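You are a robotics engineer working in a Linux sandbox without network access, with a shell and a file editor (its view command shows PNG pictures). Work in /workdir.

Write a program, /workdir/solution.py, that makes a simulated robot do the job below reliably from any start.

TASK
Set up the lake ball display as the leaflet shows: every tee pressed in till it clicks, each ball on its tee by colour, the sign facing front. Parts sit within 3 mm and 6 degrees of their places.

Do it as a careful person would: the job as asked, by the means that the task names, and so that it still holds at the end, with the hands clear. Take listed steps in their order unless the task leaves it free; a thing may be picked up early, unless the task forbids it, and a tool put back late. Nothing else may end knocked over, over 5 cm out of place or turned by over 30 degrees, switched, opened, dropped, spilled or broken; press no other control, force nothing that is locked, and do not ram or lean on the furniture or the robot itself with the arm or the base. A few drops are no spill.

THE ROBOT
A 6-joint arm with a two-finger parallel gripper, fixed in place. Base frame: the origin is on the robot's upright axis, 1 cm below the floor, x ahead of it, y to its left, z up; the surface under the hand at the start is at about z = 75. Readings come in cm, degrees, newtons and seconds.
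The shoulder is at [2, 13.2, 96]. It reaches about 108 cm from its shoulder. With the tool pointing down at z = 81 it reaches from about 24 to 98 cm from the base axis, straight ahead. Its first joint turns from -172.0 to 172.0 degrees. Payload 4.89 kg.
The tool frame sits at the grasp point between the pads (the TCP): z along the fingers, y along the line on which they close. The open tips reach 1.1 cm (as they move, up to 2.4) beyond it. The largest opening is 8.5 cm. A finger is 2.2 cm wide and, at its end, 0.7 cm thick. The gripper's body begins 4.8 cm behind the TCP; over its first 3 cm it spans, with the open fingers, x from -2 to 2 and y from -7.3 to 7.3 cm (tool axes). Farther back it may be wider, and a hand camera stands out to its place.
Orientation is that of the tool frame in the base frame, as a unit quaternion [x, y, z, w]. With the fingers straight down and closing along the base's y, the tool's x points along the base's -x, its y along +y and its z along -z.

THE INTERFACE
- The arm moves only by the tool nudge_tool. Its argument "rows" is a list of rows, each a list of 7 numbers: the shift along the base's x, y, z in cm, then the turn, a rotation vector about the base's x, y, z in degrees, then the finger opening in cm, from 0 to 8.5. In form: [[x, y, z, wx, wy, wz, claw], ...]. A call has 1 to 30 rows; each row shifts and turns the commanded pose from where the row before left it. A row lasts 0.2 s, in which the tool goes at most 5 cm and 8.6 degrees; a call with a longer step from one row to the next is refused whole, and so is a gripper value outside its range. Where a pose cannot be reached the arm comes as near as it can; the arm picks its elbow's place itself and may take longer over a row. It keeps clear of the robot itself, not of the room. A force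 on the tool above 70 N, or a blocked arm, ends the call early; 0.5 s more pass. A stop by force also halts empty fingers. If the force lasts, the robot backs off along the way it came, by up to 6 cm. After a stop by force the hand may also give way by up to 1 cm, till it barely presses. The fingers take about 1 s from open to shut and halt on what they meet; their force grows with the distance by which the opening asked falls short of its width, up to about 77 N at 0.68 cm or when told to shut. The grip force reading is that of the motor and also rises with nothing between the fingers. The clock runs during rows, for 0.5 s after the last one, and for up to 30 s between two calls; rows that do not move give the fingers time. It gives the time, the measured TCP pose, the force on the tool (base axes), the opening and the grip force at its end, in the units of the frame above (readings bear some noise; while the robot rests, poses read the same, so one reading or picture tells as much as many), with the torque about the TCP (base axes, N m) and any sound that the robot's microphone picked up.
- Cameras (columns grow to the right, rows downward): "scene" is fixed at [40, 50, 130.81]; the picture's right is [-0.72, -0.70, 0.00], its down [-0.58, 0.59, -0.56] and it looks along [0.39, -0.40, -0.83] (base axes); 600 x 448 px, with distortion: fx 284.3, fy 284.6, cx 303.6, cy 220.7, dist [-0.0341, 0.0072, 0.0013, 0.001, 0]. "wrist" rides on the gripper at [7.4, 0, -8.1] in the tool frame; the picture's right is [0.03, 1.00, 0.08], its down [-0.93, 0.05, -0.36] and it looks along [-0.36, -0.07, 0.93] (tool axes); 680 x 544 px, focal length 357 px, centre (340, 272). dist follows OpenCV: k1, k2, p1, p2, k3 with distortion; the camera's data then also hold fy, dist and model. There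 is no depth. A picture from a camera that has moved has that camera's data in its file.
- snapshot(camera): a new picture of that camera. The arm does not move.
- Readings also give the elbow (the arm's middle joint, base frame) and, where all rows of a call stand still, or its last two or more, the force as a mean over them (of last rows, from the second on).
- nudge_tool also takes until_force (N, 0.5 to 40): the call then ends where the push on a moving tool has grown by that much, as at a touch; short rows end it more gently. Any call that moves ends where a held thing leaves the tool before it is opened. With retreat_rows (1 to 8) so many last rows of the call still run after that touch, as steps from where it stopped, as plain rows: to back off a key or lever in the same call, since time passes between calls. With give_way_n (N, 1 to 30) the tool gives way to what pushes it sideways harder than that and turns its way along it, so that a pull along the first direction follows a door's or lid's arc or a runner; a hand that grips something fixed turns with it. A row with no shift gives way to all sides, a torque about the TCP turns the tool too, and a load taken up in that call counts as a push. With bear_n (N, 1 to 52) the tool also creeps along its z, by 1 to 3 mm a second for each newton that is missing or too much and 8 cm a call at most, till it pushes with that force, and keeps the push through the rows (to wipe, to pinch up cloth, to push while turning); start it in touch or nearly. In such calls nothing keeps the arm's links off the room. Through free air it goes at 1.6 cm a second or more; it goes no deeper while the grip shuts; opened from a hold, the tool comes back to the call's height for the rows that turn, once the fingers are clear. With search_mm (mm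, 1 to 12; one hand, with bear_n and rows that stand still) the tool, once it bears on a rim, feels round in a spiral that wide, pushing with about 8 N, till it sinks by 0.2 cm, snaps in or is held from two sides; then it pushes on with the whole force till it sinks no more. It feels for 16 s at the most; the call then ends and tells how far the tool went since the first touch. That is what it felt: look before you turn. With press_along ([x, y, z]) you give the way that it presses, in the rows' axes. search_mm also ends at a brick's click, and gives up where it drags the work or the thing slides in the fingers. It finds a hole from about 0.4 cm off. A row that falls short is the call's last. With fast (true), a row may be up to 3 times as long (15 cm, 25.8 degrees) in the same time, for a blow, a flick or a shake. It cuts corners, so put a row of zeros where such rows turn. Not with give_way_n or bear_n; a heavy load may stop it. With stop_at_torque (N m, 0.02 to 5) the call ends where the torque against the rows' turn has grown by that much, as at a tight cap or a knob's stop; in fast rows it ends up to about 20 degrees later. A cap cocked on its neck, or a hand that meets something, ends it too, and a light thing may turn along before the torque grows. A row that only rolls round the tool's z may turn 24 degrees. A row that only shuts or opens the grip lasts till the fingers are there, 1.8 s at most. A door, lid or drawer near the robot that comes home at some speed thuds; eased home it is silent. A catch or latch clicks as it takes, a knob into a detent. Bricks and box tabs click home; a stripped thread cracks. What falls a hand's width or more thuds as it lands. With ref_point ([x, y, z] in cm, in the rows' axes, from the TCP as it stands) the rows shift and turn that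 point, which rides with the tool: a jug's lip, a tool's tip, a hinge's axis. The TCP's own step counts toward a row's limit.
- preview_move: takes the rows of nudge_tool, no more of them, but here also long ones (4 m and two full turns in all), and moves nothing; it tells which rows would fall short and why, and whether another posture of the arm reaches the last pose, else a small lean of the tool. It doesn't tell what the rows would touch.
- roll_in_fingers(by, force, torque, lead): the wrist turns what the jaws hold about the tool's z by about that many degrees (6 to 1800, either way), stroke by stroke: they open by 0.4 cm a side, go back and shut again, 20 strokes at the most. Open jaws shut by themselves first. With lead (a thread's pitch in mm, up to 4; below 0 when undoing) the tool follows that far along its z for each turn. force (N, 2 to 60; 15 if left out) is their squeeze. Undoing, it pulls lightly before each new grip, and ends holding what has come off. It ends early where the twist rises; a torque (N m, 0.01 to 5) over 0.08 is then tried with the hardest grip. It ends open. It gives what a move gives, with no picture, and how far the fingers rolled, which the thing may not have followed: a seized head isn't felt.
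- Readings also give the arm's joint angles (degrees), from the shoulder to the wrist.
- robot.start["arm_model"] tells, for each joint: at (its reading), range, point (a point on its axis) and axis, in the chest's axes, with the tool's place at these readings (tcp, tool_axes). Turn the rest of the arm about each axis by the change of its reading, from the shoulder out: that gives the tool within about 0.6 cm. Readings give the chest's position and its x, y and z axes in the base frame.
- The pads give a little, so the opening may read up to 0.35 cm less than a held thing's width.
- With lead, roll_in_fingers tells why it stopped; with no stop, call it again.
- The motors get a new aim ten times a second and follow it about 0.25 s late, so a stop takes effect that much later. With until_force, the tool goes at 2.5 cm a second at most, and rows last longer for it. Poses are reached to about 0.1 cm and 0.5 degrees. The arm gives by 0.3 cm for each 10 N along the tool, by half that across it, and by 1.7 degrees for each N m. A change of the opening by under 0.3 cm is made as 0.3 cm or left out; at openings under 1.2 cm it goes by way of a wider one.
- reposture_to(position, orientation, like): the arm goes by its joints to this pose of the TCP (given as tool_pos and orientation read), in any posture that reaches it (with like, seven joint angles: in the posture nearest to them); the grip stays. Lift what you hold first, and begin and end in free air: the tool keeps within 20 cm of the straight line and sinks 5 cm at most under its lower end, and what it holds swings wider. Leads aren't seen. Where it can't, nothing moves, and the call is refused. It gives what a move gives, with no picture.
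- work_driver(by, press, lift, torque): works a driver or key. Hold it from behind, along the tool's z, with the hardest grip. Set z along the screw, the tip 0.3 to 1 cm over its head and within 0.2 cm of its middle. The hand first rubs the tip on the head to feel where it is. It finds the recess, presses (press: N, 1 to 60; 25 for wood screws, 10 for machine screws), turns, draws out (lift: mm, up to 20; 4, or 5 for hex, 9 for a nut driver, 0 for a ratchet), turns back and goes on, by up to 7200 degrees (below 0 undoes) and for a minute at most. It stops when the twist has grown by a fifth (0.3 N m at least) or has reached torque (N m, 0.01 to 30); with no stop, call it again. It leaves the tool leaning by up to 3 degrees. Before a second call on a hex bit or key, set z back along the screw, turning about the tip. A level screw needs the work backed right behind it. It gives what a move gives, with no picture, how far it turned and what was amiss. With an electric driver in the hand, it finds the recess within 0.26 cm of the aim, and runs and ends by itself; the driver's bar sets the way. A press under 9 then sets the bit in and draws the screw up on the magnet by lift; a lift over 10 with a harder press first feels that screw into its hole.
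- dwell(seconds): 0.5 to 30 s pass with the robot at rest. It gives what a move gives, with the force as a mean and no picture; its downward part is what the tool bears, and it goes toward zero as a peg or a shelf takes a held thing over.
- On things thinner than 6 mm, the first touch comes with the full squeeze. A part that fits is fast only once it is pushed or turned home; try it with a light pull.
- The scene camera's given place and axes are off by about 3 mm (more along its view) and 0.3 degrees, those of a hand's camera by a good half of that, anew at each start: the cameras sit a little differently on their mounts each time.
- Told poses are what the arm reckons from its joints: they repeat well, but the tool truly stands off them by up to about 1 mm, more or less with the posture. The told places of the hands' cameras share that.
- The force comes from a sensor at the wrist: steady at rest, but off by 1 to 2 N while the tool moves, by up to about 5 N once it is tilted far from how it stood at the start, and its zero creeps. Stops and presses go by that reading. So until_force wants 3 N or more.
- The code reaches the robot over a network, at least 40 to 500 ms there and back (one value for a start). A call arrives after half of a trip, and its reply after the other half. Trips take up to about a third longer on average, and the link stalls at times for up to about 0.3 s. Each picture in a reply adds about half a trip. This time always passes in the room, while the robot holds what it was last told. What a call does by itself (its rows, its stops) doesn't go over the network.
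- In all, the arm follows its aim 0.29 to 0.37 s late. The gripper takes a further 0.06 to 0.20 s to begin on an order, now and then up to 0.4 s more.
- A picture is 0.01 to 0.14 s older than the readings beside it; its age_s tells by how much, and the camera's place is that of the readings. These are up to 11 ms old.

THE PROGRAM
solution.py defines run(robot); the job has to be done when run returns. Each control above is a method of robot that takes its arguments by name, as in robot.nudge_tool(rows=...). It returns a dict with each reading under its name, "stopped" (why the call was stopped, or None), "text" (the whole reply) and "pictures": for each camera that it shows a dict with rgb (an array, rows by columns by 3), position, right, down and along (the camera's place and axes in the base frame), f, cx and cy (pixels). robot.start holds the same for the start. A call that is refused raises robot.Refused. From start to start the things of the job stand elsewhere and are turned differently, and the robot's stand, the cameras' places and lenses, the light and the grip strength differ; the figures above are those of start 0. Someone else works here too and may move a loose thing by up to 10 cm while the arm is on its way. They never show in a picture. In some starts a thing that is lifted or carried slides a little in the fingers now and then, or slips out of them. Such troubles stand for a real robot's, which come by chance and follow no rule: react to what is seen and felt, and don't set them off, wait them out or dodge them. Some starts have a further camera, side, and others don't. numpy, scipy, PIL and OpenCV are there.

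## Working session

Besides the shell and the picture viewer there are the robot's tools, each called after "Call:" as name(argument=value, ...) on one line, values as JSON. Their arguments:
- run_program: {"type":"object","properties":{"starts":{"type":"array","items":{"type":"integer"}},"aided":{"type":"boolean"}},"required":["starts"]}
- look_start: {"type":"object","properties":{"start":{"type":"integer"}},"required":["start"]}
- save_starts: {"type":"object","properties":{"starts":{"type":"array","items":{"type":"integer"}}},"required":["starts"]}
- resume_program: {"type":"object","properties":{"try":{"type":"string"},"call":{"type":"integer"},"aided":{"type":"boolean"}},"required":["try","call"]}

Start 0 reads:
time: 0.0
tool_pos: [40.41, 24.61, 105.48]
orientation: [0.0, 1.0, 0.0, 0.0]
wrist_force: [0.0, 0.0, 0.0]
moment: [0.0, 0.0, 0.0]
finger_gap: 8.51
grasp_force: 0.2
joint angles: [17.1, -11.2, 0.0, 113.0, 101.8, 90.0, 17.1]
elbow: [-2.11, -1.79, 137.71]
chest position: [-0.01, 0.0, 95.98]
chest axes: [[1.0, 0.0, 0.0], [0.0, 1.0, 0.0], [0.0, 0.0, 1.0]]
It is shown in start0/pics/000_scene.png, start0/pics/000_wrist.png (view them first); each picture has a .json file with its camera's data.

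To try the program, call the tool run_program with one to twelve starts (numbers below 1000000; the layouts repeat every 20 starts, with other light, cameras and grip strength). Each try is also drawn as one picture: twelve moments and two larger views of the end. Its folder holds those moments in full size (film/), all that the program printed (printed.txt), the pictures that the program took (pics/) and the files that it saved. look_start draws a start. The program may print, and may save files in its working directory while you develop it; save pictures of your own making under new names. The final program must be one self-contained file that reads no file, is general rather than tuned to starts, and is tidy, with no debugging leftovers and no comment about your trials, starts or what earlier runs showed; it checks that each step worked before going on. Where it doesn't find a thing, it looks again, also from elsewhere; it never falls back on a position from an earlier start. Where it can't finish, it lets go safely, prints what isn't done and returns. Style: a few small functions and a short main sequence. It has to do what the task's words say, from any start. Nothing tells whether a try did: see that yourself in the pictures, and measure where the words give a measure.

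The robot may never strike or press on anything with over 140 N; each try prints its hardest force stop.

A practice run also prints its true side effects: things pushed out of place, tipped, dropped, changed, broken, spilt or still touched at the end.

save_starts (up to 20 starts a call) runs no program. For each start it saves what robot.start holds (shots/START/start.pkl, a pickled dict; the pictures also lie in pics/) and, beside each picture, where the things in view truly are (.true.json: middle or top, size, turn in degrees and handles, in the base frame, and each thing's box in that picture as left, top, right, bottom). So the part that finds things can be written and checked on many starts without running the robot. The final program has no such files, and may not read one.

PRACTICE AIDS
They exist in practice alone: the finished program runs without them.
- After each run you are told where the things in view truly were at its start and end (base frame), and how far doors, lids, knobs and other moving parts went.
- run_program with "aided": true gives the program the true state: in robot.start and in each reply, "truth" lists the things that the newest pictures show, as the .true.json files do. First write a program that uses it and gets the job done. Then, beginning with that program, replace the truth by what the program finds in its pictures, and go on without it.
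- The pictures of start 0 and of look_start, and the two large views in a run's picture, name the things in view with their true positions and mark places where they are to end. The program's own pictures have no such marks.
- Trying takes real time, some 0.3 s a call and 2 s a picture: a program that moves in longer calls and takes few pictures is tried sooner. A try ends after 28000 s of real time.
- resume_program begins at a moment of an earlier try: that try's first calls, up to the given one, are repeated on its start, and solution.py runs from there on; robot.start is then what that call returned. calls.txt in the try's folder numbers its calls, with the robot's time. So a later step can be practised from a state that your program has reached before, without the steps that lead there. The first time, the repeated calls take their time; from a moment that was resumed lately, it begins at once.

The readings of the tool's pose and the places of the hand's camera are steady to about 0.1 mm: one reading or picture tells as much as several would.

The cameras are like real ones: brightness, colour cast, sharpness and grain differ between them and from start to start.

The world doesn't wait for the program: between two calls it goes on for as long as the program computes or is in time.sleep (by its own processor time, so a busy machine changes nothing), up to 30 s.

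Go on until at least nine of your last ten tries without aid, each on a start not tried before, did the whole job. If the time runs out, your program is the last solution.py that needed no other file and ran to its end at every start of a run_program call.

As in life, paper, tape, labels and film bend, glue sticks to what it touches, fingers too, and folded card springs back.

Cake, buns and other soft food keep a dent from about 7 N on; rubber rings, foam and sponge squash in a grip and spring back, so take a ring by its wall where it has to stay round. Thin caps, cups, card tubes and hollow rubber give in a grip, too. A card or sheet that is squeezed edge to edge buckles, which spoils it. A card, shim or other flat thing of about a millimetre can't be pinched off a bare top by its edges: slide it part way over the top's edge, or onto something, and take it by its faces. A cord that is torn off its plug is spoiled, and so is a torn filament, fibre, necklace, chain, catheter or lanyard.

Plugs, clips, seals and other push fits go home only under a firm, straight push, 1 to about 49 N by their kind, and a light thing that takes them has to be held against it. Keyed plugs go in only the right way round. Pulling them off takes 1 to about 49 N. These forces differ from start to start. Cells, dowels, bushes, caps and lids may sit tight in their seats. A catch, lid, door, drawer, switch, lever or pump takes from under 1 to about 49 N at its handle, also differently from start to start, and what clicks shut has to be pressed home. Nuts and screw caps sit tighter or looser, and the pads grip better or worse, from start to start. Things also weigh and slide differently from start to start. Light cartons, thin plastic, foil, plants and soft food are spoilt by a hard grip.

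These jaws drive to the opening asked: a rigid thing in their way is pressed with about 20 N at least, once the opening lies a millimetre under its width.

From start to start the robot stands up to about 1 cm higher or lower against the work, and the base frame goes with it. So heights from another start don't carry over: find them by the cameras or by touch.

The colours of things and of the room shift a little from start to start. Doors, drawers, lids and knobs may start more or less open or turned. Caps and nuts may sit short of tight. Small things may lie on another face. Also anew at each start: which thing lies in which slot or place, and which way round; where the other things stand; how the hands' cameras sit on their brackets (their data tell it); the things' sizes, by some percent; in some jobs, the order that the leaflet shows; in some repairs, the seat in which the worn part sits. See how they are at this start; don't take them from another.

```bash
cd /workdir; ls -laR . | head -50; cat start0/pics/*.json; nproc; free -g; python3 -c "import cv2, numpy, scipy; print(cv2.__version__, numpy.__version__, scipy.__version__)"
```

```text
.:
total 16
drwxr-xr-x  4 agent agent 4096 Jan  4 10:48 .
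drwxr-xr-x 22 root  root  4096 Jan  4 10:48 ..
drwxr-xr-x  2 agent agent 4096 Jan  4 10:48 pics
drwxr-xr-x  3 agent agent 4096 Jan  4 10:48 start0

./pics:
total 8
drwxr-xr-x 2 agent agent 4096 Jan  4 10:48 .
drwxr-xr-x 4 agent agent 4096 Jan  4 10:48 ..

./start0:
total 12
drwxr-xr-x 3 agent agent 4096 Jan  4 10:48 .
drwxr-xr-x 4 agent agent 4096 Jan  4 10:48 ..
drwxr-xr-x 2 agent agent 4096 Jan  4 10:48 pics

./start0/pics:
total 888
drwxr-xr-x 2 agent agent   4096 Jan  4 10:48 .
drwxr-xr-x 3 agent agent   4096 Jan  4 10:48 ..
-rw-r--r-- 1 agent agent    270 Jan  1  1970 000_scene.json
-rw-r--r-- 1 agent agent 360507 Jan  1  1970 000_scene.png
-rw-r--r-- 1 agent agent    196 Jan  1  1970 000_wrist.json
-rw-r--r-- 1 agent agent 525699 Jan  1  1970 000_wrist.png
{"position": [40.0, 50.0, 130.81], "right": [-0.7152, -0.6989, 0.0], "down": [-0.5801, 0.5936, -0.5579], "along": [0.3899, -0.399, -0.8299], "f": 284.3, "cx": 303.6, "cy": 220.7, "fy": 284.6, "dist": [-0.0341, 0.0072, 0.0013, 0.001, 0], "model": "radial", "age_s": 0.05}{"position": [33.03, 24.58, 113.69], "right": [-0.0258, 0.9964, -0.08], "down": [0.9325, 0.0529, 0.3572], "along": [0.3601, -0.0653, -0.9306], "f": 357.1, "cx": 340.0, "cy": 272.0, "age_s": 0.036}2
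               total        used        free      shared  buff/cache   available
Mem:               3           0           3           0           0           3
Swap:              0           0           0
4.12.0 2.3.5 1.16.1
```

View /workdir/start0/pics/000_scene.png

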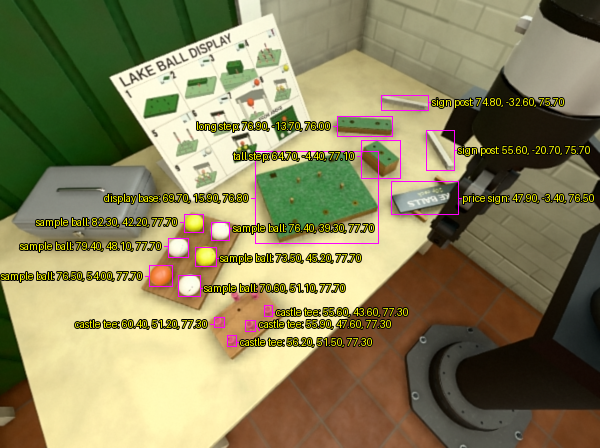

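View /workdir/start0/pics/000_wrist.png

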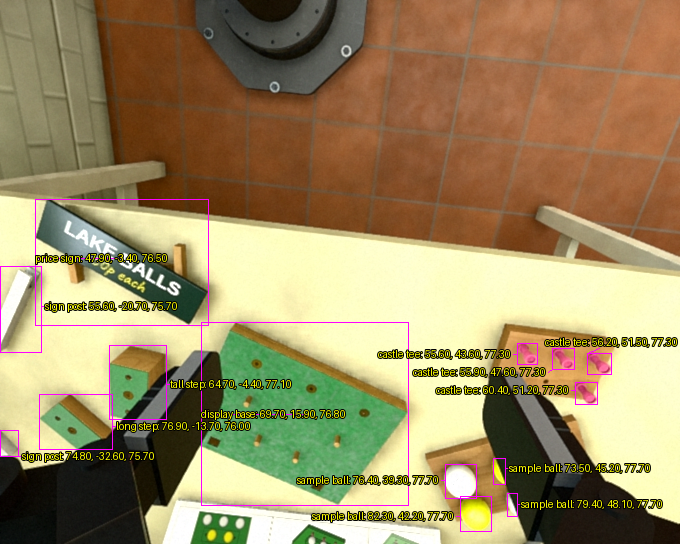

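Call:
save_starts(starts=[0,1,2,3,4,5,6,7,8,9,10,11,12,13,14,15,16,17,18,19])

```text
shots/0: start.pkl, pics/000_scene.true.json, pics/000_wrist.true.json
shots/1: start.pkl, pics/000_scene.true.json, pics/000_wrist.true.json
shots/2: start.pkl, pics/000_scene.true.json, pics/000_wrist.true.json
shots/3: start.pkl, pics/000_scene.true.json, pics/000_wrist.true.json
shots/4: start.pkl, pics/000_scene.true.json, pics/000_wrist.true.json
shots/5: start.pkl, pics/000_scene.true.json, pics/000_wrist.true.json
shots/6: start.pkl, pics/000_scene.true.json, pics/000_wrist.true.json
shots/7: start.pkl, pics/000_scene.true.json, pics/000_wrist.true.json
shots/8: start.pkl, pics/000_scene.true.json, pics/000_wrist.true.json
shots/9: start.pkl, pics/000_scene.true.json, pics/000_wrist.true.json
shots/10: start.pkl, pics/000_scene.true.json, pics/000_wrist.true.json
shots/11: start.pkl, pics/000_scene.true.json, pics/000_wrist.true.json
shots/12: start.pkl, pics/000_scene.true.json, pics/000_wrist.true.json
shots/13: start.pkl, pics/000_scene.true.json, pics/000_wrist.true.json
shots/14: start.pkl, pics/000_scene.true.json, pics/000_wrist.true.json
shots/15: start.pkl, pics/000_scene.true.json, pics/000_wrist.true.json
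shots/16: start.pkl, pics/000_scene.true.json, pics/000_wrist.true.json
shots/17: start.pkl, pics/000_scene.true.json, pics/000_wrist.true.json
shots/18: start.pkl, pics/000_scene.true.json, pics/000_wrist.true.json
shots/19: start.pkl, pics/000_scene.true.json, pics/000_wrist.true.json
```

Call:
look_start(start=1)

```text
time: 0.0
tool_pos: [27.89, 39.81, 107.21]
orientation: [0.001, 1.0, 0.0, 0.001]
wrist_force: [0.0, 0.0, 0.0]
moment: [0.0, 0.0, 0.0]
finger_gap: 8.52
grasp_force: 0.0
joint angles: [44.1, -7.1, 0.0, 107.0, 100.0, 90.0, 44.1]
elbow: [1.7, -3.1, 138.19]
chest position: [-0.0, 0.0, 96.0]
chest axes: [[1.0, 0.0, 0.0], [0.0, 1.0, 0.0], [0.0, 0.0, 1.0]]
pictures: runs/002_start1/pics/000_scene.png, runs/002_start1/pics/000_wrist.png
```

```bash
cd /workdir; ls -R shots/0 runs; cat shots/0/pics/000_scene.true.json; echo; cat shots/0/pics/000_wrist.true.json; python3 -c "
import pickle
d=pickle.load(open('shots/0/start.pkl','rb'))
for k,v in d.items():
    if k!='pictures': print(k,':',v)
for k,v in d['pictures'].items(): print(k,{a:(b if a!='rgb' else b.shape) for a,b in v.items()})
"; ls shots/*/pics | grep -c side
```

```text
runs:
002_start1

runs/002_start1:
pics

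runs/002_start1/pics:
000_scene.json
000_scene.png
000_wrist.json
000_wrist.png

shots/0:
pics
start.pkl

shots/0/pics:
000_scene.json
000_scene.png
000_scene.true.json
000_wrist.json
000_wrist.png
000_wrist.true.json
{"time_s": 0.0, "things": [{"name": "display base", "centre": [69.7, 15.9, 76.8], "size": [24.7, 19.9, 3.7], "yaw": -115.0, "tilt": 0, "foot_top_z": [75.0, 78.7], "box": [255, 151, 378, 243]}, {"name": "long step", "centre": [76.9, -13.7, 76.0], "size": [16.1, 4.9, 2.1], "yaw": -141.0, "tilt": 0, "foot_top_z": [75.0, 77.1], "box": [337, 116, 392, 136]}, {"name": "tall step", "centre": [64.7, -4.4, 77.1], "size": [8.5, 4.9, 4.2], "yaw": 168.0, "tilt": 0, "foot_top_z": [75.0, 79.2], "box": [361, 140, 400, 178]}, {"name": "sample ball", "centre": [70.6, 51.1, 77.7], "size": [4.1, 4.1, 4.1], "yaw": -64.0, "tilt": 44, "foot_top_z": [74.9, 80.6], "box": [178, 275, 200, 296]}, {"name": "sample ball", "centre": [79.4, 48.1, 77.7], "size": [4.1, 4.1, 4.1], "yaw": -39.0, "tilt": 43, "foot_top_z": [74.8, 80.7], "box": [168, 238, 188, 257]}, {"name": "sample ball", "centre": [76.4, 39.3, 77.7], "size": [4.1, 4.1, 4.1], "yaw": -14.0, "tilt": 42, "foot_top_z": [74.8, 80.7], "box": [211, 222, 229, 240]}, {"name": "sample ball", "centre": [73.5, 45.2, 77.7], "size": [4.1, 4.1, 4.1], "yaw": 11.0, "tilt": 41, "foot_top_z": [74.8, 80.7], "box": [195, 247, 216, 266]}, {"name": "sample ball", "centre": [82.3, 42.2, 77.7], "size": [4.1, 4.1, 4.1], "yaw": 36.0, "tilt": 40, "foot_top_z": [74.8, 80.7], "box": [184, 214, 203, 232]}, {"name": "sample ball", "centre": [76.5, 54.0, 77.7], "size": [4.1, 4.1, 4.1], "yaw": 61.0, "tilt": 38, "foot_top_z": [74.8, 80.7], "box": [149, 265, 172, 286]}, {"name": "sign post", "centre": [55.6, -20.7, 75.7], "size": [1.5, 1.5, 14.7], "yaw": -126.0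, "tilt": 90, "foot_top_z": [75.0, 76.5], "box": [426, 130, 454, 170]}, {"name": "sign post", "centre": [74.8, -32.6, 75.7], "size": [1.5, 1.5, 14.7], "yaw": -63.0, "tilt": 90, "foot_top_z": [75.0, 76.5], "box": [381, 95, 428, 110]}, {"name": "price sign", "centre": [47.9, -3.4, 76.5], "size": [19.9, 0.6, 5.3], "yaw": 59.0, "tilt": 90, "foot_top_z": [76.2, 76.8], "box": [391, 181, 458, 214]}, {"name": "castle tee", "centre": [56.2, 51.5, 77.3], "size": [1.3, 1.3, 3.9], "yaw": -63.0, "tilt": 0, "foot_top_z": [75.4, 79.3], "box": [227, 335, 236, 346]}, {"name": "castle tee", "centre": [55.9, 47.6, 77.3], "size": [1.3, 1.3, 3.9], "yaw": -95.0, "tilt": 0, "foot_top_z": [75.4, 79.3], "box": [245, 320, 255, 331]}, {"name": "castle tee", "centre": [55.6, 43.6, 77.3], "size": [1.3, 1.3, 3.9], "yaw": 147.0, "tilt": 0, "foot_top_z": [75.4, 79.3], "box": [264, 305, 272, 316]}, {"name": "castle tee", "centre": [60.4, 51.2, 77.3], "size": [1.3, 1.3, 3.9], "yaw": 4.0, "tilt": 0, "foot_top_z": [75.4, 79.3], "box": [214, 317, 224, 327]}]}
{"time_s": 0.0, "things": [{"name": "display base", "centre": [69.7, 15.9, 76.8], "size": [24.7, 19.9, 3.7], "yaw": -115.0, "tilt": 0, "foot_top_z": [75.0, 78.7], "box": [201, 322, 408, 505]}, {"name": "long step", "centre": [76.9, -13.7, 76.0], "size": [16.1, 4.9, 2.1], "yaw": -141.0, "tilt": 0, "foot_top_z": [75.0, 77.1], "box": [39, 394, 112, 449]}, {"name": "tall step", "centre": [64.7, -4.4, 77.1], "size": [8.5, 4.9, 4.2], "yaw": 168.0, "tilt": 0, "foot_top_z": [75.0, 79.2], "box": [109, 345, 166, 419]}, {"name": "sample ball", "centre": [70.6, 51.1, 77.7], "size": [4.1, 4.1, 4.1], "yaw": -64.0, "tilt": 44, "foot_top_z": [74.9, 80.6]}, {"name": "sample ball", "centre": [79.4, 48.1, 77.7], "size": [4.1, 4.1, 4.1], "yaw": -39.0, "tilt": 43, "foot_top_z":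 [74.8, 80.7], "box": [507, 493, 517, 516]}, {"name": "sample ball", "centre": [76.4, 39.3, 77.7], "size": [4.1, 4.1, 4.1], "yaw": -14.0, "tilt": 42, "foot_top_z": [74.8, 80.7], "box": [445, 464, 476, 498]}, {"name": "sample ball", "centre": [73.5, 45.2, 77.7], "size": [4.1, 4.1, 4.1], "yaw": 11.0, "tilt": 41, "foot_top_z": [74.8, 80.7], "box": [493, 458, 505, 484]}, {"name": "sample ball", "centre": [82.3, 42.2, 77.7], "size": [4.1, 4.1, 4.1], "yaw": 36.0, "tilt": 40, "foot_top_z": [74.8, 80.7], "box": [460, 496, 491, 531]}, {"name": "sample ball", "centre": [76.5, 54.0, 77.7], "size": [4.1, 4.1, 4.1], "yaw": 61.0, "tilt": 38, "foot_top_z": [74.8, 80.7]}, {"name": "sign post", "centre": [55.6, -20.7, 75.7], "size": [1.5, 1.5, 14.7], "yaw": -126.0, "tilt": 90, "foot_top_z": [75.0, 76.5], "box": [0, 266, 41, 352]}, {"name": "sign post", "centre": [74.8, -32.6, 75.7], "size": [1.5, 1.5, 14.7], "yaw": -63.0, "tilt": 90, "foot_top_z": [75.0, 76.5], "box": [0, 430, 18, 456]}, {"name": "price sign", "centre": [47.9, -3.4, 76.5], "size": [19.9, 0.6, 5.3], "yaw": 59.0, "tilt": 90, "foot_top_z": [76.2, 76.8], "box": [35, 199, 208, 325]}, {"name": "castle tee", "centre": [56.2, 51.5, 77.3], "size": [1.3, 1.3, 3.9], "yaw": -63.0, "tilt": 0, "foot_top_z": [75.4, 79.3], "box": [587, 353, 611, 374]}, {"name": "castle tee", "centre": [55.9, 47.6, 77.3], "size": [1.3, 1.3, 3.9], "yaw": -95.0, "tilt": 0, "foot_top_z": [75.4, 79.3], "box": [552, 348, 574, 369]}, {"name": "castle tee", "centre": [55.6, 43.6, 77.3], "size": [1.3, 1.3, 3.9], "yaw": 147.0, "tilt": 0, "foot_top_z": [75.4, 79.3], "box": [517, 343, 537, 364]}, {"name": "castle tee", "centre": [60.4, 51.2, 77.3], "size": [1.3, 1.3, 3.9], "yaw": 4.0, "tilt": 0, "foot_top_z": [75.4, 79.3], "box": [575, 382, 597, 404]}]}stopped : None
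text : time: 0.0
tool_pos: [40.41, 24.61, 105.48]
orientation: [0.0, 1.0, 0.0, 0.0]
wrist_force: [0.0, 0.0, 0.0]
moment: [0.0, 0.0, 0.0]
finger_gap: 8.51
grasp_force: 0.2
joint angles: [17.1, -11.2, 0.0, 113.0, 101.8, 90.0, 17.1]
elbow: [-2.11, -1.79, 137.71]
chest position: [-0.01, 0.0, 95.98]
chest axes: [[1.0, 0.0, 0.0], [0.0, 1.0, 0.0], [0.0, 0.0, 1.0]]
time : 0.0
tool_pos : [40.41, 24.61, 105.48]
orientation : [0.0, 1.0, 0.0, 0.0]
wrist_force : [0.0, 0.0, 0.0]
moment : [0.0, 0.0, 0.0]
finger_gap : 8.51
grasp_force : 0.2
joint angles : [17.1, -11.2, 0.0, 113.0, 101.8, 90.0, 17.1]
elbow : [-2.11, -1.79, 137.71]
chest position : [-0.01, 0.0, 95.98]
chest axes : [[1.0, 0.0, 0.0], [0.0, 1.0, 0.0], [0.0, 0.0, 1.0]]
arm_model : {'at': [17.06, -11.21, 0.0, 112.99, 101.76, 89.96, 17.06], 'range': [[-170.0, 170.0], [-95.0, 112.0], [0.0, 0.0], [2.0, 164.0], [-66.0, 273.0], [-170.0, 170.0], [-175.0, 175.0]], 'point': [[6.0, 0.0, 0.0], [1.95, 13.19, 0.0], [1.95, 13.19, 0.0], [-2.11, -1.75, 41.69], [34.58, 9.5, 33.69], [30.86, 21.64, 33.69], [40.41, 24.58, 23.68]], 'axis': [[0.0, 0.0, 1.0], [-0.2933, 0.956, 0.0], [0.0, 0.0, 0.0], [-0.2933, 0.956, 0.0], [0.2933, -0.956, 0.0], [-0.956, -0.2933, 0.0004], [-0.0006, 0.0006, -1.0]], 'slides': [False, False, False, False, False, False, False], 'tcp': [40.4, 24.59, 9.48], 'tool_axes': [[-1.0, 0.0001, 0.0006], [0.0001, 1.0, 0.0006], [-0.0006, 0.0006, -1.0]]}
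scene {'position': array([ 40.  ,  50.  , 130.81]), 'right': array([-0.7152, -0.6989,  0.    ]), 'down': array([-0.5801,  0.5936, -0.5579]), 'along': array([ 0.3899, -0.399 , -0.8299]), 'f': 284.3, 'cx': 303.6, 'cy': 220.7, 'fy': 284.6, 'dist': array([-0.0341,  0.0072,  0.0013,  0.001 ,  0.    ]), 'model': 'radial', 'age_s': 0.05, 'rgb': (448, 600, 3)}
wrist {'position': array([ 33.03,  24.58, 113.69]), 'right': array([-0.0258,  0.9964, -0.08  ]), 'down': array([0.9325, 0.0529, 0.3572]), 'along': array([ 0.3601, -0.0653, -0.9306]), 'f': 357.1, 'cx': 340.0, 'cy': 272.0, 'age_s': 0.036, 'rgb': (544, 680, 3)}
0
```

View /workdir/runs/002_start1/pics/000_scene.png

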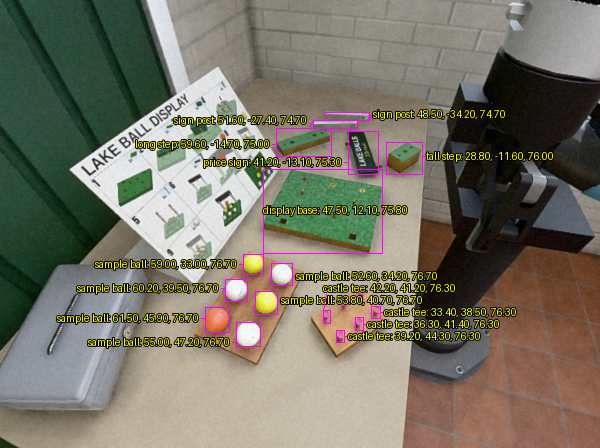

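```bash
cd /workdir; mkdir -p v; cat > mont.py <<'E'
import pickle,numpy as np,cv2,json
for part in range(4):
    ims=[]
    for s in range(part*6,min(20,part*6+6)):
        d=pickle.load(open(f'shots/{s}/start.pkl','rb'))
        im=d['pictures']['scene']['rgb'][:,:,::-1].copy()
        print(s,{k:v['rgb'].shape for k,v in d['pictures'].items()},d['tool_pos'],d['pictures']['scene']['position'],d['pictures']['scene']['f'],d['pictures']['wrist']['f'],d['pictures']['wrist'].get('dist'),d['joint angles'])
        im=cv2.resize(im,(600,448))
        cv2.putText(im,str(s),(5,25),0,1,(0,0,255),2)
        ims.append(im)
    while len(ims)<6: ims.append(ims[0]*0)
    cv2.imwrite(f'v/m{part}.png',np.vstack([np.hstack(ims[:3]),np.hstack(ims[3:])]))
E
python3 mont.py
python3 - <<'E'
import json
for s in range(20):
    T={}
    import glob
    for f in glob.glob(f'/workdir/shots/{s}/pics/*.true.json'):
        for t in json.load(open(f))['things']:
            T[(t['name'],tuple(t['centre']))]=t
    print('---',s,len(T))
    seen=set()
    for k,t in T.items():
        if t['name'] in seen and t['name']!='sign post': continue
        seen.add(t['name'])
        print('  ',t['name'],t['centre'],t['size'],t['yaw'],t['tilt'],t['foot_top_z'],sum(1 for u in T.values() if u['name']==t['name']))
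E
```

```text
0 {'scene': (448, 600, 3), 'wrist': (544, 680, 3)} [40.41, 24.61, 105.48] [ 40.    50.   130.81] 284.3 357.1 None [17.1, -11.2, 0.0, 113.0, 101.8, 90.0, 17.1]
1 {'scene': (448, 600, 3), 'wrist': (544, 680, 3)} [27.89, 39.81, 107.21] [ 40.    65.   129.79] 304.3 319.4 None [44.1, -7.1, 0.0, 107.0, 100.0, 90.0, 44.1]
2 {'scene': (448, 600, 3), 'wrist': (544, 680, 3)} [47.06, 40.82, 100.28] [  5.    65.   146.95] 243.5 350.9 None [31.5, 12.7, 0.0, 96.6, 109.4, 90.1, 31.4]
3 {'scene': (448, 600, 3), 'wrist': (544, 680, 3)} [21.94, 59.19, 108.4] [ 40.    65.   146.66] 297.8 311.3 None [62.3, 14.8, 0.0, 81.9, 96.8, 90.0, 62.3]
4 {'scene': (448, 600, 3), 'wrist': (544, 680, 3)} [56.83, 25.98, 105.28] [  5.    50.   130.04] 298.2 324.4 None [13.6, 9.8, 0.0, 92.6, 102.4, 90.1, 13.6]
5 {'scene': (448, 600, 3), 'wrist': (544, 680, 3)} [55.01, 10.67, 99.89] [  5.    50.   146.29] 258.6 330.8 None [-3.1, 2.6, 0.0, 108.9, 111.4, 90.1, -3.0]
6 {'scene': (448, 600, 3), 'wrist': (544, 680, 3)} [55.59, 6.91, 105.53] [ 22.   50.  146.3] 271.4 323.2 None [-7.6, 0.0, 0.0, 102.9, 103.0, 90.0, -7.7]
7 {'scene': (448, 600, 3), 'wrist': (544, 680, 3)} [55.9, 4.54, 109.29] [  5.    50.   130.59] 244.0 322.3 None [-10.3, -0.8, 0.0, 98.2, 97.4, 90.0, -10.3]
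8 {'scene': (448, 600, 3), 'wrist': (544, 680, 3)} [63.86, 6.67, 109.29] [ 40.   -50.   146.17] 241.0 380.5 None [-6.7, 10.4, 0.0, 85.9, 96.4, 90.0, -6.8]
9 {'scene': (448, 600, 3), 'wrist': (544, 680, 3)} [31.46, 34.34, 105.75] [ 40.    50.   129.72] 251.6 342.4 None [35.2, -10.6, 0.0, 112.1, 101.5, 90.0, 35.2]
10 {'scene': (448, 600, 3), 'wrist': (544, 680, 3)} [52.67, -2.91, 102.67] [ 22.    65.   146.81] 323.7 336.9 None [-20.2, -3.6, 0.0, 110.7, 107.1, 90.0, -20.2]
11 {'scene': (448, 600, 3), 'wrist': (544, 680, 3)} [41.68, -11.21, 103.19] [ 40.    50.   146.33] 327.6 304.2 None [-38.4, -18.2, 0.0, 121.4, 103.3, 90.0, -38.4]
12 {'scene': (448, 600, 3), 'wrist': (544, 680, 3)} [54.18, 14.26, 104.5] [ 40.   -50.   130.47] 236.1 341.5 None [1.0, 0.7, 0.0, 103.8, 104.4, 89.9, 0.9]
13 {'scene': (448, 600, 3), 'wrist': (544, 680, 3)} [24.45, 58.26, 103.53] [ 40.    50.   144.98] 214.9 346.4 None [59.8, 15.7, 0.0, 87.8, 103.6, 90.0, 59.8]
14 {'scene': (448, 600, 3), 'wrist': (544, 680, 3)} [51.22, -8.76, 104.0] [ 22.    50.   145.84] 269.3 306.4 None [-27.8, -5.2, 0.0, 110.2, 105.2, 90.0, -27.8]
15 {'scene': (448, 600, 3), 'wrist': (544, 680, 3)} [47.13, 41.44, 97.9] [  5.    65.   128.83] 243.9 377.5 None [31.9, 14.5, 0.0, 98.2, 112.6, 90.0, 32.0]
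16 {'scene': (448, 600, 3), 'wrist': (544, 680, 3)} [56.06, 1.88, 108.1] [ 40.    50.   129.47] 257.9 302.5 None [-13.4, -0.6, 0.0, 99.7, 99.2, 90.0, -13.5]
17 {'scene': (448, 600, 3), 'wrist': (544, 680, 3)} [-0.22, 57.57, 109.26] [ 22.    65.   146.67] 245.7 364.6 None [82.7, 10.0, 0.0, 86.4, 96.4, 90.0, 82.6]
18 {'scene': (448, 600, 3), 'wrist': (544, 680, 3)} [53.19, 17.73, 107.01] [  5.   50.  129.8] 254.1 338.9 None [5.2, 0.1, 0.0, 100.6, 100.7, 90.0, 5.2]
19 {'scene': (448, 600, 3), 'wrist': (544, 680, 3)} [46.85, 20.05, 105.66] [ 22.    50.   128.88] 276.6 320.4 None [9.0, -6.6, 0.0, 108.9, 102.5, 90.0, 8.9]
--- 0 16
   display base [69.7, 15.9, 76.8] [24.7, 19.9, 3.7] -115.0 0 [75.0, 78.7] 1
   long step [76.9, -13.7, 76.0] [16.1, 4.9, 2.1] -141.0 0 [75.0, 77.1] 1
   tall step [64.7, -4.4, 77.1] [8.5, 4.9, 4.2] 168.0 0 [75.0, 79.2] 1
   sample ball [70.6, 51.1, 77.7] [4.1, 4.1, 4.1] -64.0 44 [74.9, 80.6] 6
   sign post [55.6, -20.7, 75.7] [1.5, 1.5, 14.7] -126.0 90 [75.0, 76.5] 2
   sign post [74.8, -32.6, 75.7] [1.5, 1.5, 14.7] -63.0 90 [75.0, 76.5] 2
   price sign [47.9, -3.4, 76.5] [19.9, 0.6, 5.3] 59.0 90 [76.2, 76.8] 1
   castle tee [56.2, 51.5, 77.3] [1.3, 1.3, 3.9] -63.0 0 [75.4, 79.3] 4
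--- 1 16
   display base [47.5, 12.1, 75.8] [25.4, 20.5, 3.8] -4.0 0 [73.9, 77.7] 1
   long step [59.6, -14.7, 75.0] [16.6, 5.1, 2.1] -139.0 0 [73.9, 76.0] 1
   tall step [28.8, -11.6, 76.0] [8.8, 5.1, 4.3] -127.0 0 [73.9, 78.2] 1
   sample ball [55.0, 47.2, 76.7] [4.2, 4.2, 4.2] -101.0 42 [73.8, 79.7] 6
   sign post [51.6, -27.4, 74.7] [1.6, 1.6, 15.1] -76.0 90 [73.9, 75.5] 2
   sign post [48.5, -34.2, 74.7] [1.6, 1.6, 15.1] -83.0 90 [73.9, 75.5] 2
   price sign [41.2, -13.1, 75.3] [20.5, 0.6, 5.5] -73.0 90 [75.0, 75.6] 1
   castle tee [39.2, 44.3, 76.3] [1.3, 1.3, 4.0] -135.0 0 [74.3, 78.3] 4
--- 2 16
   display base [51.9, 20.5, 76.9] [26.0, 21.0, 3.9] -89.0 0 [75.0, 78.9] 1
   long step [32.3, 13.7, 76.1] [17.0, 5.2, 2.2] -84.0 0 [75.0, 77.2] 1
   tall step [52.9, 0.3, 77.2] [9.0, 5.2, 4.4] 177.0 0 [75.0, 79.4] 1
   sample ball [43.6, 56.3, 77.9] [4.3, 4.3, 4.3] -80.0 40 [74.9, 80.9] 6
   sign post [62.7, -12.0, 75.8] [1.6, 1.6, 15.5] -72.0 90 [75.0, 76.6] 2
   sign post [56.7, -6.8, 75.8] [1.6, 1.6, 15.5] -63.0 90 [75.0, 76.6] 2
   price sign [39.8, -9.7, 76.5] [21.0, 0.6, 5.6] 66.0 90 [76.2, 76.8] 1
   castle tee [31.3, 51.7, 77.4] [1.3, 1.3, 4.1] -121.0 0 [75.4, 79.5] 4
--- 3 16
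   display base [64.5, 18.9, 76.7] [25.1, 20.3, 3.8] -11.0 0 [74.8, 78.6] 1
   long step [82.7, -0.6, 75.9] [16.4, 5.0, 2.1] 55.0 0 [74.8, 76.9] 1
   tall step [68.7, -5.9, 76.9] [8.7, 5.0, 4.3] -65.0 0 [74.8, 79.1] 1
   sample ball [58.3, 52.1, 77.6] [4.1, 4.1, 4.1] -50.0 47 [74.5, 80.7] 6
   sign post [78.7, -16.4, 75.6] [1.5, 1.5, 15.0] -70.0 90 [74.8, 76.3] 2
   sign post [81.9, -24.6, 75.6] [1.5, 1.5, 15.0] -84.0 90 [74.8, 76.3] 2
   price sign [54.8, -10.2, 76.2] [20.3, 0.6, 5.4] 49.0 90 [75.9, 76.5] 1
   castle tee [40.9, 44.9, 77.2] [1.3, 1.3, 4.0] 116.0 0 [75.2, 79.2] 4
--- 4 16
   display base [54.6, 24.7, 76.1] [24.0, 19.4, 3.6] 21.0 0 [74.3, 77.9] 1
   long step [83.8, -1.2, 75.3] [15.7, 4.8, 2.0] -178.0 0 [74.3, 76.4] 1
   tall step [75.5, 20.1, 76.4] [8.3, 4.8, 4.1] 96.0 0 [74.3, 78.4] 1
   sample ball [64.5, 60.2, 76.9] [3.9, 3.9, 3.9] -73.0 48 [74.2, 79.7] 6
   sign post [71.3, -13.5, 75.1] [1.5, 1.5, 14.3] -80.0 90 [74.3, 75.8] 2
   sign post [75.3, -19.4, 75.1] [1.5, 1.5, 14.3] -89.0 90 [74.3, 75.8] 2
   price sign [49.8, -10.5, 75.7] [19.4, 0.6, 5.2] 76.0 90 [75.5, 76.0] 1
   castle tee [40.1, 50.9, 76.6] [1.2, 1.2, 3.8] 48.0 0 [74.7, 78.5] 4
--- 5 16
   display base [53.1, 18.5, 76.3] [24.5, 19.8, 3.7] -73.0 0 [74.5, 78.2] 1
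   long step [56.2, -11.1, 75.5] [16.0, 4.9, 2.1] -160.0 0 [74.5, 76.6] 1
   tall step [33.9, 17.2, 76.6] [8.5, 4.9, 4.2] 138.0 0 [74.5, 78.6] 1
   sample ball [47.1, 55.5, 77.2] [4.0, 4.0, 4.0] -92.0 44 [74.4, 80.1] 6
   sign post [58.3, -22.7, 75.2] [1.5, 1.5, 14.6] -79.0 90 [74.5, 76.0] 2
   sign post [42.8, -27.6, 75.2] [1.5, 1.5, 14.6] -84.0 90 [74.5, 76.0] 2
   price sign [36.4, -4.7, 75.9] [19.8, 0.6, 5.3] 81.0 90 [75.6, 76.2] 1
   castle tee [32.7, 50.7, 76.8] [1.2, 1.2, 3.9] 151.0 0 [74.9, 78.7] 4
--- 6 16
   display base [54.1, 22.8, 76.3] [26.0, 21.0, 3.9] -81.0 0 [74.3, 78.2] 1
   long step [63.0, -1.6, 75.4] [17.0, 5.2, 2.2] -83.0 0 [74.3, 76.5] 1
   tall step [70.6, 8.0, 76.5] [9.0, 5.2, 4.4] -99.0 0 [74.3, 78.7] 1
   sample ball [60.8, 56.3, 77.2] [4.3, 4.3, 4.3] -88.0 40 [74.2, 80.2] 6
   sign post [63.3, -17.0, 75.1] [1.6, 1.6, 15.5] -91.0 90 [74.3, 75.9] 2
   sign post [74.8, -25.0, 75.1] [1.6, 1.6, 15.5] -56.0 90 [74.3, 75.9] 2
   price sign [48.5, -4.8, 75.8] [21.0, 0.6, 5.6] 56.0 90 [75.5, 76.1] 1
   castle tee [46.7, 54.0, 76.8] [1.3, 1.3, 4.1] 115.0 0 [74.7, 78.8] 4
--- 7 16
   display base [52.1, 19.0, 76.6] [24.0, 19.4, 3.6] 99.0 0 [74.8, 78.4] 1
   long step [57.2, -6.1, 75.8] [15.7, 4.8, 2.0] -13.0 0 [74.8, 76.9] 1
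   tall step [31.3, 15.3, 76.9] [8.3, 4.8, 4.1] 131.0 0 [74.8, 78.9] 1
   sample ball [42.8, 50.0, 77.5] [3.9, 3.9, 3.9] -50.0 42 [74.8, 80.3] 6
   sign post [63.9, -16.1, 75.6] [1.5, 1.5, 14.3] -53.0 90 [74.8, 76.3] 2
   sign post [48.3, -21.6, 75.6] [1.5, 1.5, 14.3] -38.0 90 [74.8, 76.3] 2
   price sign [35.4, -3.8, 76.4] [19.4, 0.6, 5.2] 99.0 90 [76.1, 76.6] 1
   castle tee [24.1, 49.5, 77.1] [1.2, 1.2, 3.8] -54.0 0 [75.2, 79.0] 4
--- 8 13
   display base [45.3, 12.3, 76.2] [24.3, 19.7, 3.7] -170.0 0 [74.4, 78.0] 1
   long step [69.3, -14.2, 75.4] [15.9, 4.9, 2.1] -170.0 0 [74.4, 76.4] 1
   tall step [53.3, -7.7, 76.4] [8.4, 4.9, 4.1] 29.0 0 [74.4, 78.5] 1
   sample ball [55.0, 52.5, 77.1] [4.0, 4.0, 4.0] -101.0 44 [74.3, 79.9] 6
   sign post [51.1, -14.8, 75.1] [1.5, 1.5, 14.5] -71.0 90 [74.4, 75.9] 2
   sign post [53.1, -24.6, 75.1] [1.5, 1.5, 14.5] -106.0 90 [74.4, 75.9] 2
   price sign [36.1, -14.8, 75.8] [19.7, 0.6, 5.2] 98.0 90 [75.5, 76.1] 1
   leaflet [79.2, 17.9, 87.7] [42.0, 19.3, 26.5] -84.0 0 [74.4, 100.9] 1
--- 9 16
   display base [72.6, 19.1, 75.7] [25.4, 20.5, 3.8] -17.0 0 [73.8, 77.6] 1
   long step [69.1, -9.3, 74.9] [16.6, 5.1, 2.1] -102.0 0 [73.8, 76.0] 1
   tall step [82.1, -13.0, 76.0] [8.8, 5.1, 4.3] 24.0 0 [73.8, 78.1] 1
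   sample ball [77.7, 50.6, 76.7] [4.2, 4.2, 4.2] -98.0 44 [73.7, 79.6] 6
   sign post [57.5, -18.0, 74.6] [1.6, 1.6, 15.1] -112.0 90 [73.8, 75.4] 2
   sign post [58.2, -25.9, 74.6] [1.6, 1.6, 15.1] -104.0 90 [73.8, 75.4] 2
   price sign [51.3, 0.1, 75.3] [20.5, 0.6, 5.5] 66.0 90 [75.0, 75.6] 1
   castle tee [64.1, 51.1, 76.2] [1.3, 1.3, 4.0] 124.0 5 [74.1, 78.2] 4
--- 10 16
   display base [52.6, 14.9, 76.9] [24.8, 20.0, 3.7] -109.0 0 [75.0, 78.7] 1
   long step [53.7, -11.3, 76.0] [16.2, 5.0, 2.1] -84.0 0 [75.0, 77.1] 1
   tall step [28.7, 13.0, 77.1] [8.6, 5.0, 4.2] 106.0 0 [75.0, 79.2] 1
   sample ball [45.5, 49.7, 77.7] [4.1, 4.1, 4.1] -90.0 46 [74.7, 80.7] 6
   sign post [62.0, -22.6, 75.8] [1.5, 1.5, 14.8] -87.0 90 [75.0, 76.5] 2
   sign post [62.5, -28.1, 75.8] [1.5, 1.5, 14.8] -84.0 90 [75.0, 76.5] 2
   price sign [35.7, -13.2, 76.4] [20.0, 0.6, 5.3] -82.0 90 [76.1, 76.7] 1
   castle tee [28.0, 45.5, 77.3] [1.3, 1.3, 3.9] 18.0 0 [75.4, 79.3] 4
--- 11 16
   display base [63.5, 8.7, 76.3] [25.4, 20.5, 3.8] -144.0 0 [74.4, 78.2] 1
   long step [72.9, -18.9, 75.5] [16.6, 5.1, 2.2] -88.0 0 [74.4, 76.6] 1
   tall step [62.9, -22.6, 76.6] [8.8, 5.1, 4.3] 101.0 0 [74.4, 78.7] 1
   sample ball [67.9, 42.5, 77.3] [4.2, 4.2, 4.2] -75.0 42 [74.3, 80.2] 6
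   sign post [73.4, -35.7, 75.2] [1.6, 1.6, 15.2] -110.0 90 [74.4, 76.0] 2
   sign post [67.1, -42.1, 75.2] [1.6, 1.6, 15.2] -116.0 90 [74.4, 76.0] 2
   price sign [52.2, -21.6, 75.9] [20.5, 0.6, 5.5] -106.0 90 [75.6, 76.2] 1
   castle tee [54.4, 35.4, 76.8] [1.3, 1.3, 4.0] 164.0 0 [74.8, 78.8] 4
--- 12 16
   display base [54.5, -2.2, 76.5] [24.0, 19.4, 3.6] -74.0 0 [74.7, 78.3] 1
   long step [73.8, 6.2, 75.7] [15.7, 4.8, 2.0] 99.0 0 [74.7, 76.7] 1
   tall step [36.8, -7.0, 76.7] [8.3, 4.8, 4.1] 48.0 0 [74.7, 78.7] 1
   sample ball [60.0, 31.1, 77.3] [3.9, 3.9, 3.9] -90.0 48 [74.4, 80.2] 6
   sign post [67.7, -28.3, 75.4] [1.5, 1.5, 14.3] -129.0 90 [74.7, 76.1] 2
   sign post [39.8, -42.3, 75.4] [1.5, 1.5, 14.3] -128.0 90 [74.7, 76.1] 2
   price sign [37.6, -25.1, 76.1] [19.4, 0.6, 5.2] -15.0 90 [75.8, 76.4] 1
   castle tee [40.0, 32.8, 76.9] [1.2, 1.2, 3.8] 20.0 0 [75.0, 78.8] 4
--- 13 16
   display base [61.3, 19.8, 75.1] [24.8, 20.0, 3.7] 176.0 0 [73.2, 76.9] 1
   long step [76.3, -30.0, 74.2] [16.2, 5.0, 2.1] 156.0 0 [73.2, 75.3] 1
   tall step [67.0, -4.0, 75.3] [8.6, 5.0, 4.2] 109.0 0 [73.2, 77.4] 1
   sample ball [61.4, 56.2, 76.0] [4.1, 4.1, 4.1] -94.0 42 [73.0, 78.9] 6
   sign post [66.8, -11.2, 74.0] [1.5, 1.5, 14.8] -72.0 90 [73.2, 74.7] 2
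   sign post [74.8, -16.6, 74.0] [1.5, 1.5, 14.8] -97.0 90 [73.2, 74.7] 2
   price sign [53.6, -9.7, 74.6] [20.0, 0.6, 5.3] -70.0 90 [74.3, 74.9] 1
   castle tee [44.8, 52.4, 73.8] [1.3, 1.3, 3.9] 149.0 89 [73.1, 74.5] 4
--- 14 16
   display base [64.3, 19.0, 75.9] [24.9, 20.1, 3.7] -91.0 0 [74.0, 77.7] 1
   long step [74.6, -6.7, 75.1] [16.3, 5.0, 2.1] -90.0 0 [74.0, 76.1] 1
   tall step [46.9, 13.2, 76.1] [8.6, 5.0, 4.2] 55.0 0 [74.0, 78.2] 1
   sample ball [64.9, 52.5, 76.8] [4.1, 4.1, 4.1] -100.0 43 [73.9, 79.7] 6
   sign post [70.7, -20.7, 74.8] [1.5, 1.5, 14.9] -86.0 90 [74.0, 75.5] 2
   sign post [73.2, -28.0, 74.8] [1.5, 1.5, 14.9] -80.0 90 [74.0, 75.5] 2
   price sign [50.0, -8.7, 75.5] [20.1, 0.6, 5.4] -117.0 90 [75.2, 75.8] 1
   castle tee [46.9, 52.4, 76.3] [1.3, 1.3, 3.9] -152.0 0 [74.4, 78.3] 4
--- 15 16
   display base [65.3, 21.1, 74.9] [24.4, 19.7, 3.7] -71.0 0 [73.1, 76.7] 1
   long step [65.9, -9.2, 74.1] [15.9, 4.9, 2.1] 155.0 0 [73.1, 75.1] 1
   tall step [57.4, 0.6, 75.1] [8.4, 4.9, 4.1] 2.0 0 [73.1, 77.2] 1
   sample ball [68.5, 56.6, 75.7] [4.0, 4.0, 4.0] -112.0 45 [72.8, 78.7] 6
   sign post [57.3, -17.7, 73.8] [1.5, 1.5, 14.5] -95.0 90 [73.1, 74.6] 2
   sign post [64.1, -23.1, 73.8] [1.5, 1.5, 14.5] -108.0 90 [73.1, 74.6] 2
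   price sign [41.9, -6.5, 74.6] [19.7, 0.6, 5.2] 39.0 90 [74.4, 74.9] 1
   castle tee [49.3, 55.4, 75.4] [1.2, 1.2, 3.8] 44.0 0 [73.4, 77.3] 4
--- 16 16
   display base [55.7, 3.6, 75.5] [25.9, 20.9, 3.9] -87.0 0 [73.5, 77.4] 1
   long step [66.9, -25.6, 74.6] [16.9, 5.2, 2.2] -21.0 0 [73.5, 75.7] 1
   tall step [54.1, -17.3, 75.7] [9.0, 5.2, 4.4] -82.0 0 [73.5, 77.9] 1
   sample ball [65.5, 41.0, 76.4] [4.3, 4.3, 4.3] -89.0 41 [73.4, 79.4] 6
   sign post [58.7, -34.1, 74.3] [1.6, 1.6, 15.4] -104.0 90 [73.5, 75.1] 2
   sign post [53.7, -44.1, 74.3] [1.6, 1.6, 15.4] -130.0 90 [73.5, 75.1] 2
   price sign [41.5, -24.2, 75.0] [20.9, 0.6, 5.6] -116.0 90 [74.7, 75.3] 1
   castle tee [47.4, 37.1, 76.0] [1.3, 1.3, 4.1] -88.0 0 [73.9, 78.0] 4
--- 17 16
   display base [52.7, 29.6, 76.7] [24.5, 19.8, 3.7] 9.0 0 [74.9, 78.6] 1
   long step [49.9, 1.5, 75.9] [16.0, 4.9, 2.1] 82.0 0 [74.9, 77.0] 1
   tall step [46.8, -23.8, 77.0] [8.5, 4.9, 4.1] 77.0 0 [74.9, 79.0] 1
   sample ball [38.3, 57.3, 77.6] [4.0, 4.0, 4.0] -71.0 44 [74.8, 80.5] 6
   sign post [65.7, 0.7, 75.6] [1.5, 1.5, 14.6] -98.0 90 [74.9, 76.4] 2
   sign post [69.5, -6.6, 75.6] [1.5, 1.5, 14.6] -89.0 90 [74.9, 76.4] 2
   price sign [38.7, -2.8, 76.5] [19.8, 0.6, 5.3] -76.0 90 [76.2, 76.7] 1
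   castle tee [25.4, 44.2, 77.2] [1.2, 1.2, 3.9] 157.0 0 [75.3, 79.1] 4
--- 18 16
   display base [57.5, 16.2, 75.8] [24.5, 19.8, 3.7] -11.0 0 [74.0, 77.7] 1
   long step [69.0, -19.1, 75.0] [16.0, 4.9, 2.1] 103.0 0 [74.0, 76.1] 1
   tall step [37.5, -12.4, 76.1] [8.5, 4.9, 4.2] -119.0 0 [74.0, 78.2] 1
   sample ball [76.8, 44.9, 76.7] [4.0, 4.0, 4.0] -103.0 44 [73.9, 79.6] 6
   sign post [45.4, -27.1, 74.8] [1.5, 1.5, 14.6] -99.0 90 [74.0, 75.5] 2
   sign post [59.8, -36.8, 74.8] [1.5, 1.5, 14.6] -94.0 90 [74.0, 75.5] 2
   price sign [51.5, -13.6, 75.5] [19.8, 0.6, 5.3] -110.0 90 [75.2, 75.8] 1
   castle tee [64.6, 44.3, 76.3] [1.2, 1.2, 3.9] -141.0 0 [74.4, 78.2] 4
--- 19 16
   display base [60.7, 17.1, 74.9] [24.1, 19.5, 3.6] -78.0 0 [73.1, 76.7] 1
   long step [67.1, -3.7, 74.1] [15.8, 4.8, 2.0] 1.0 0 [73.1, 75.2] 1
   tall step [51.2, -33.8, 75.2] [8.3, 4.8, 4.1] 105.0 0 [73.1, 77.2] 1
   sample ball [67.8, 57.6, 75.8] [4.0, 4.0, 4.0] -84.0 44 [73.0, 78.6] 6
   sign post [60.7, -12.6, 73.9] [1.5, 1.5, 14.4] -101.0 90 [73.1, 74.6] 2
   sign post [64.6, -24.9, 73.9] [1.5, 1.5, 14.4] -80.0 90 [73.1, 74.6] 2
   price sign [46.3, -10.6, 74.6] [19.5, 0.6, 5.2] 72.0 90 [74.3, 74.9] 1
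   castle tee [54.1, 48.1, 75.4] [1.2, 1.2, 3.8] -90.0 0 [73.5, 77.3] 4
```

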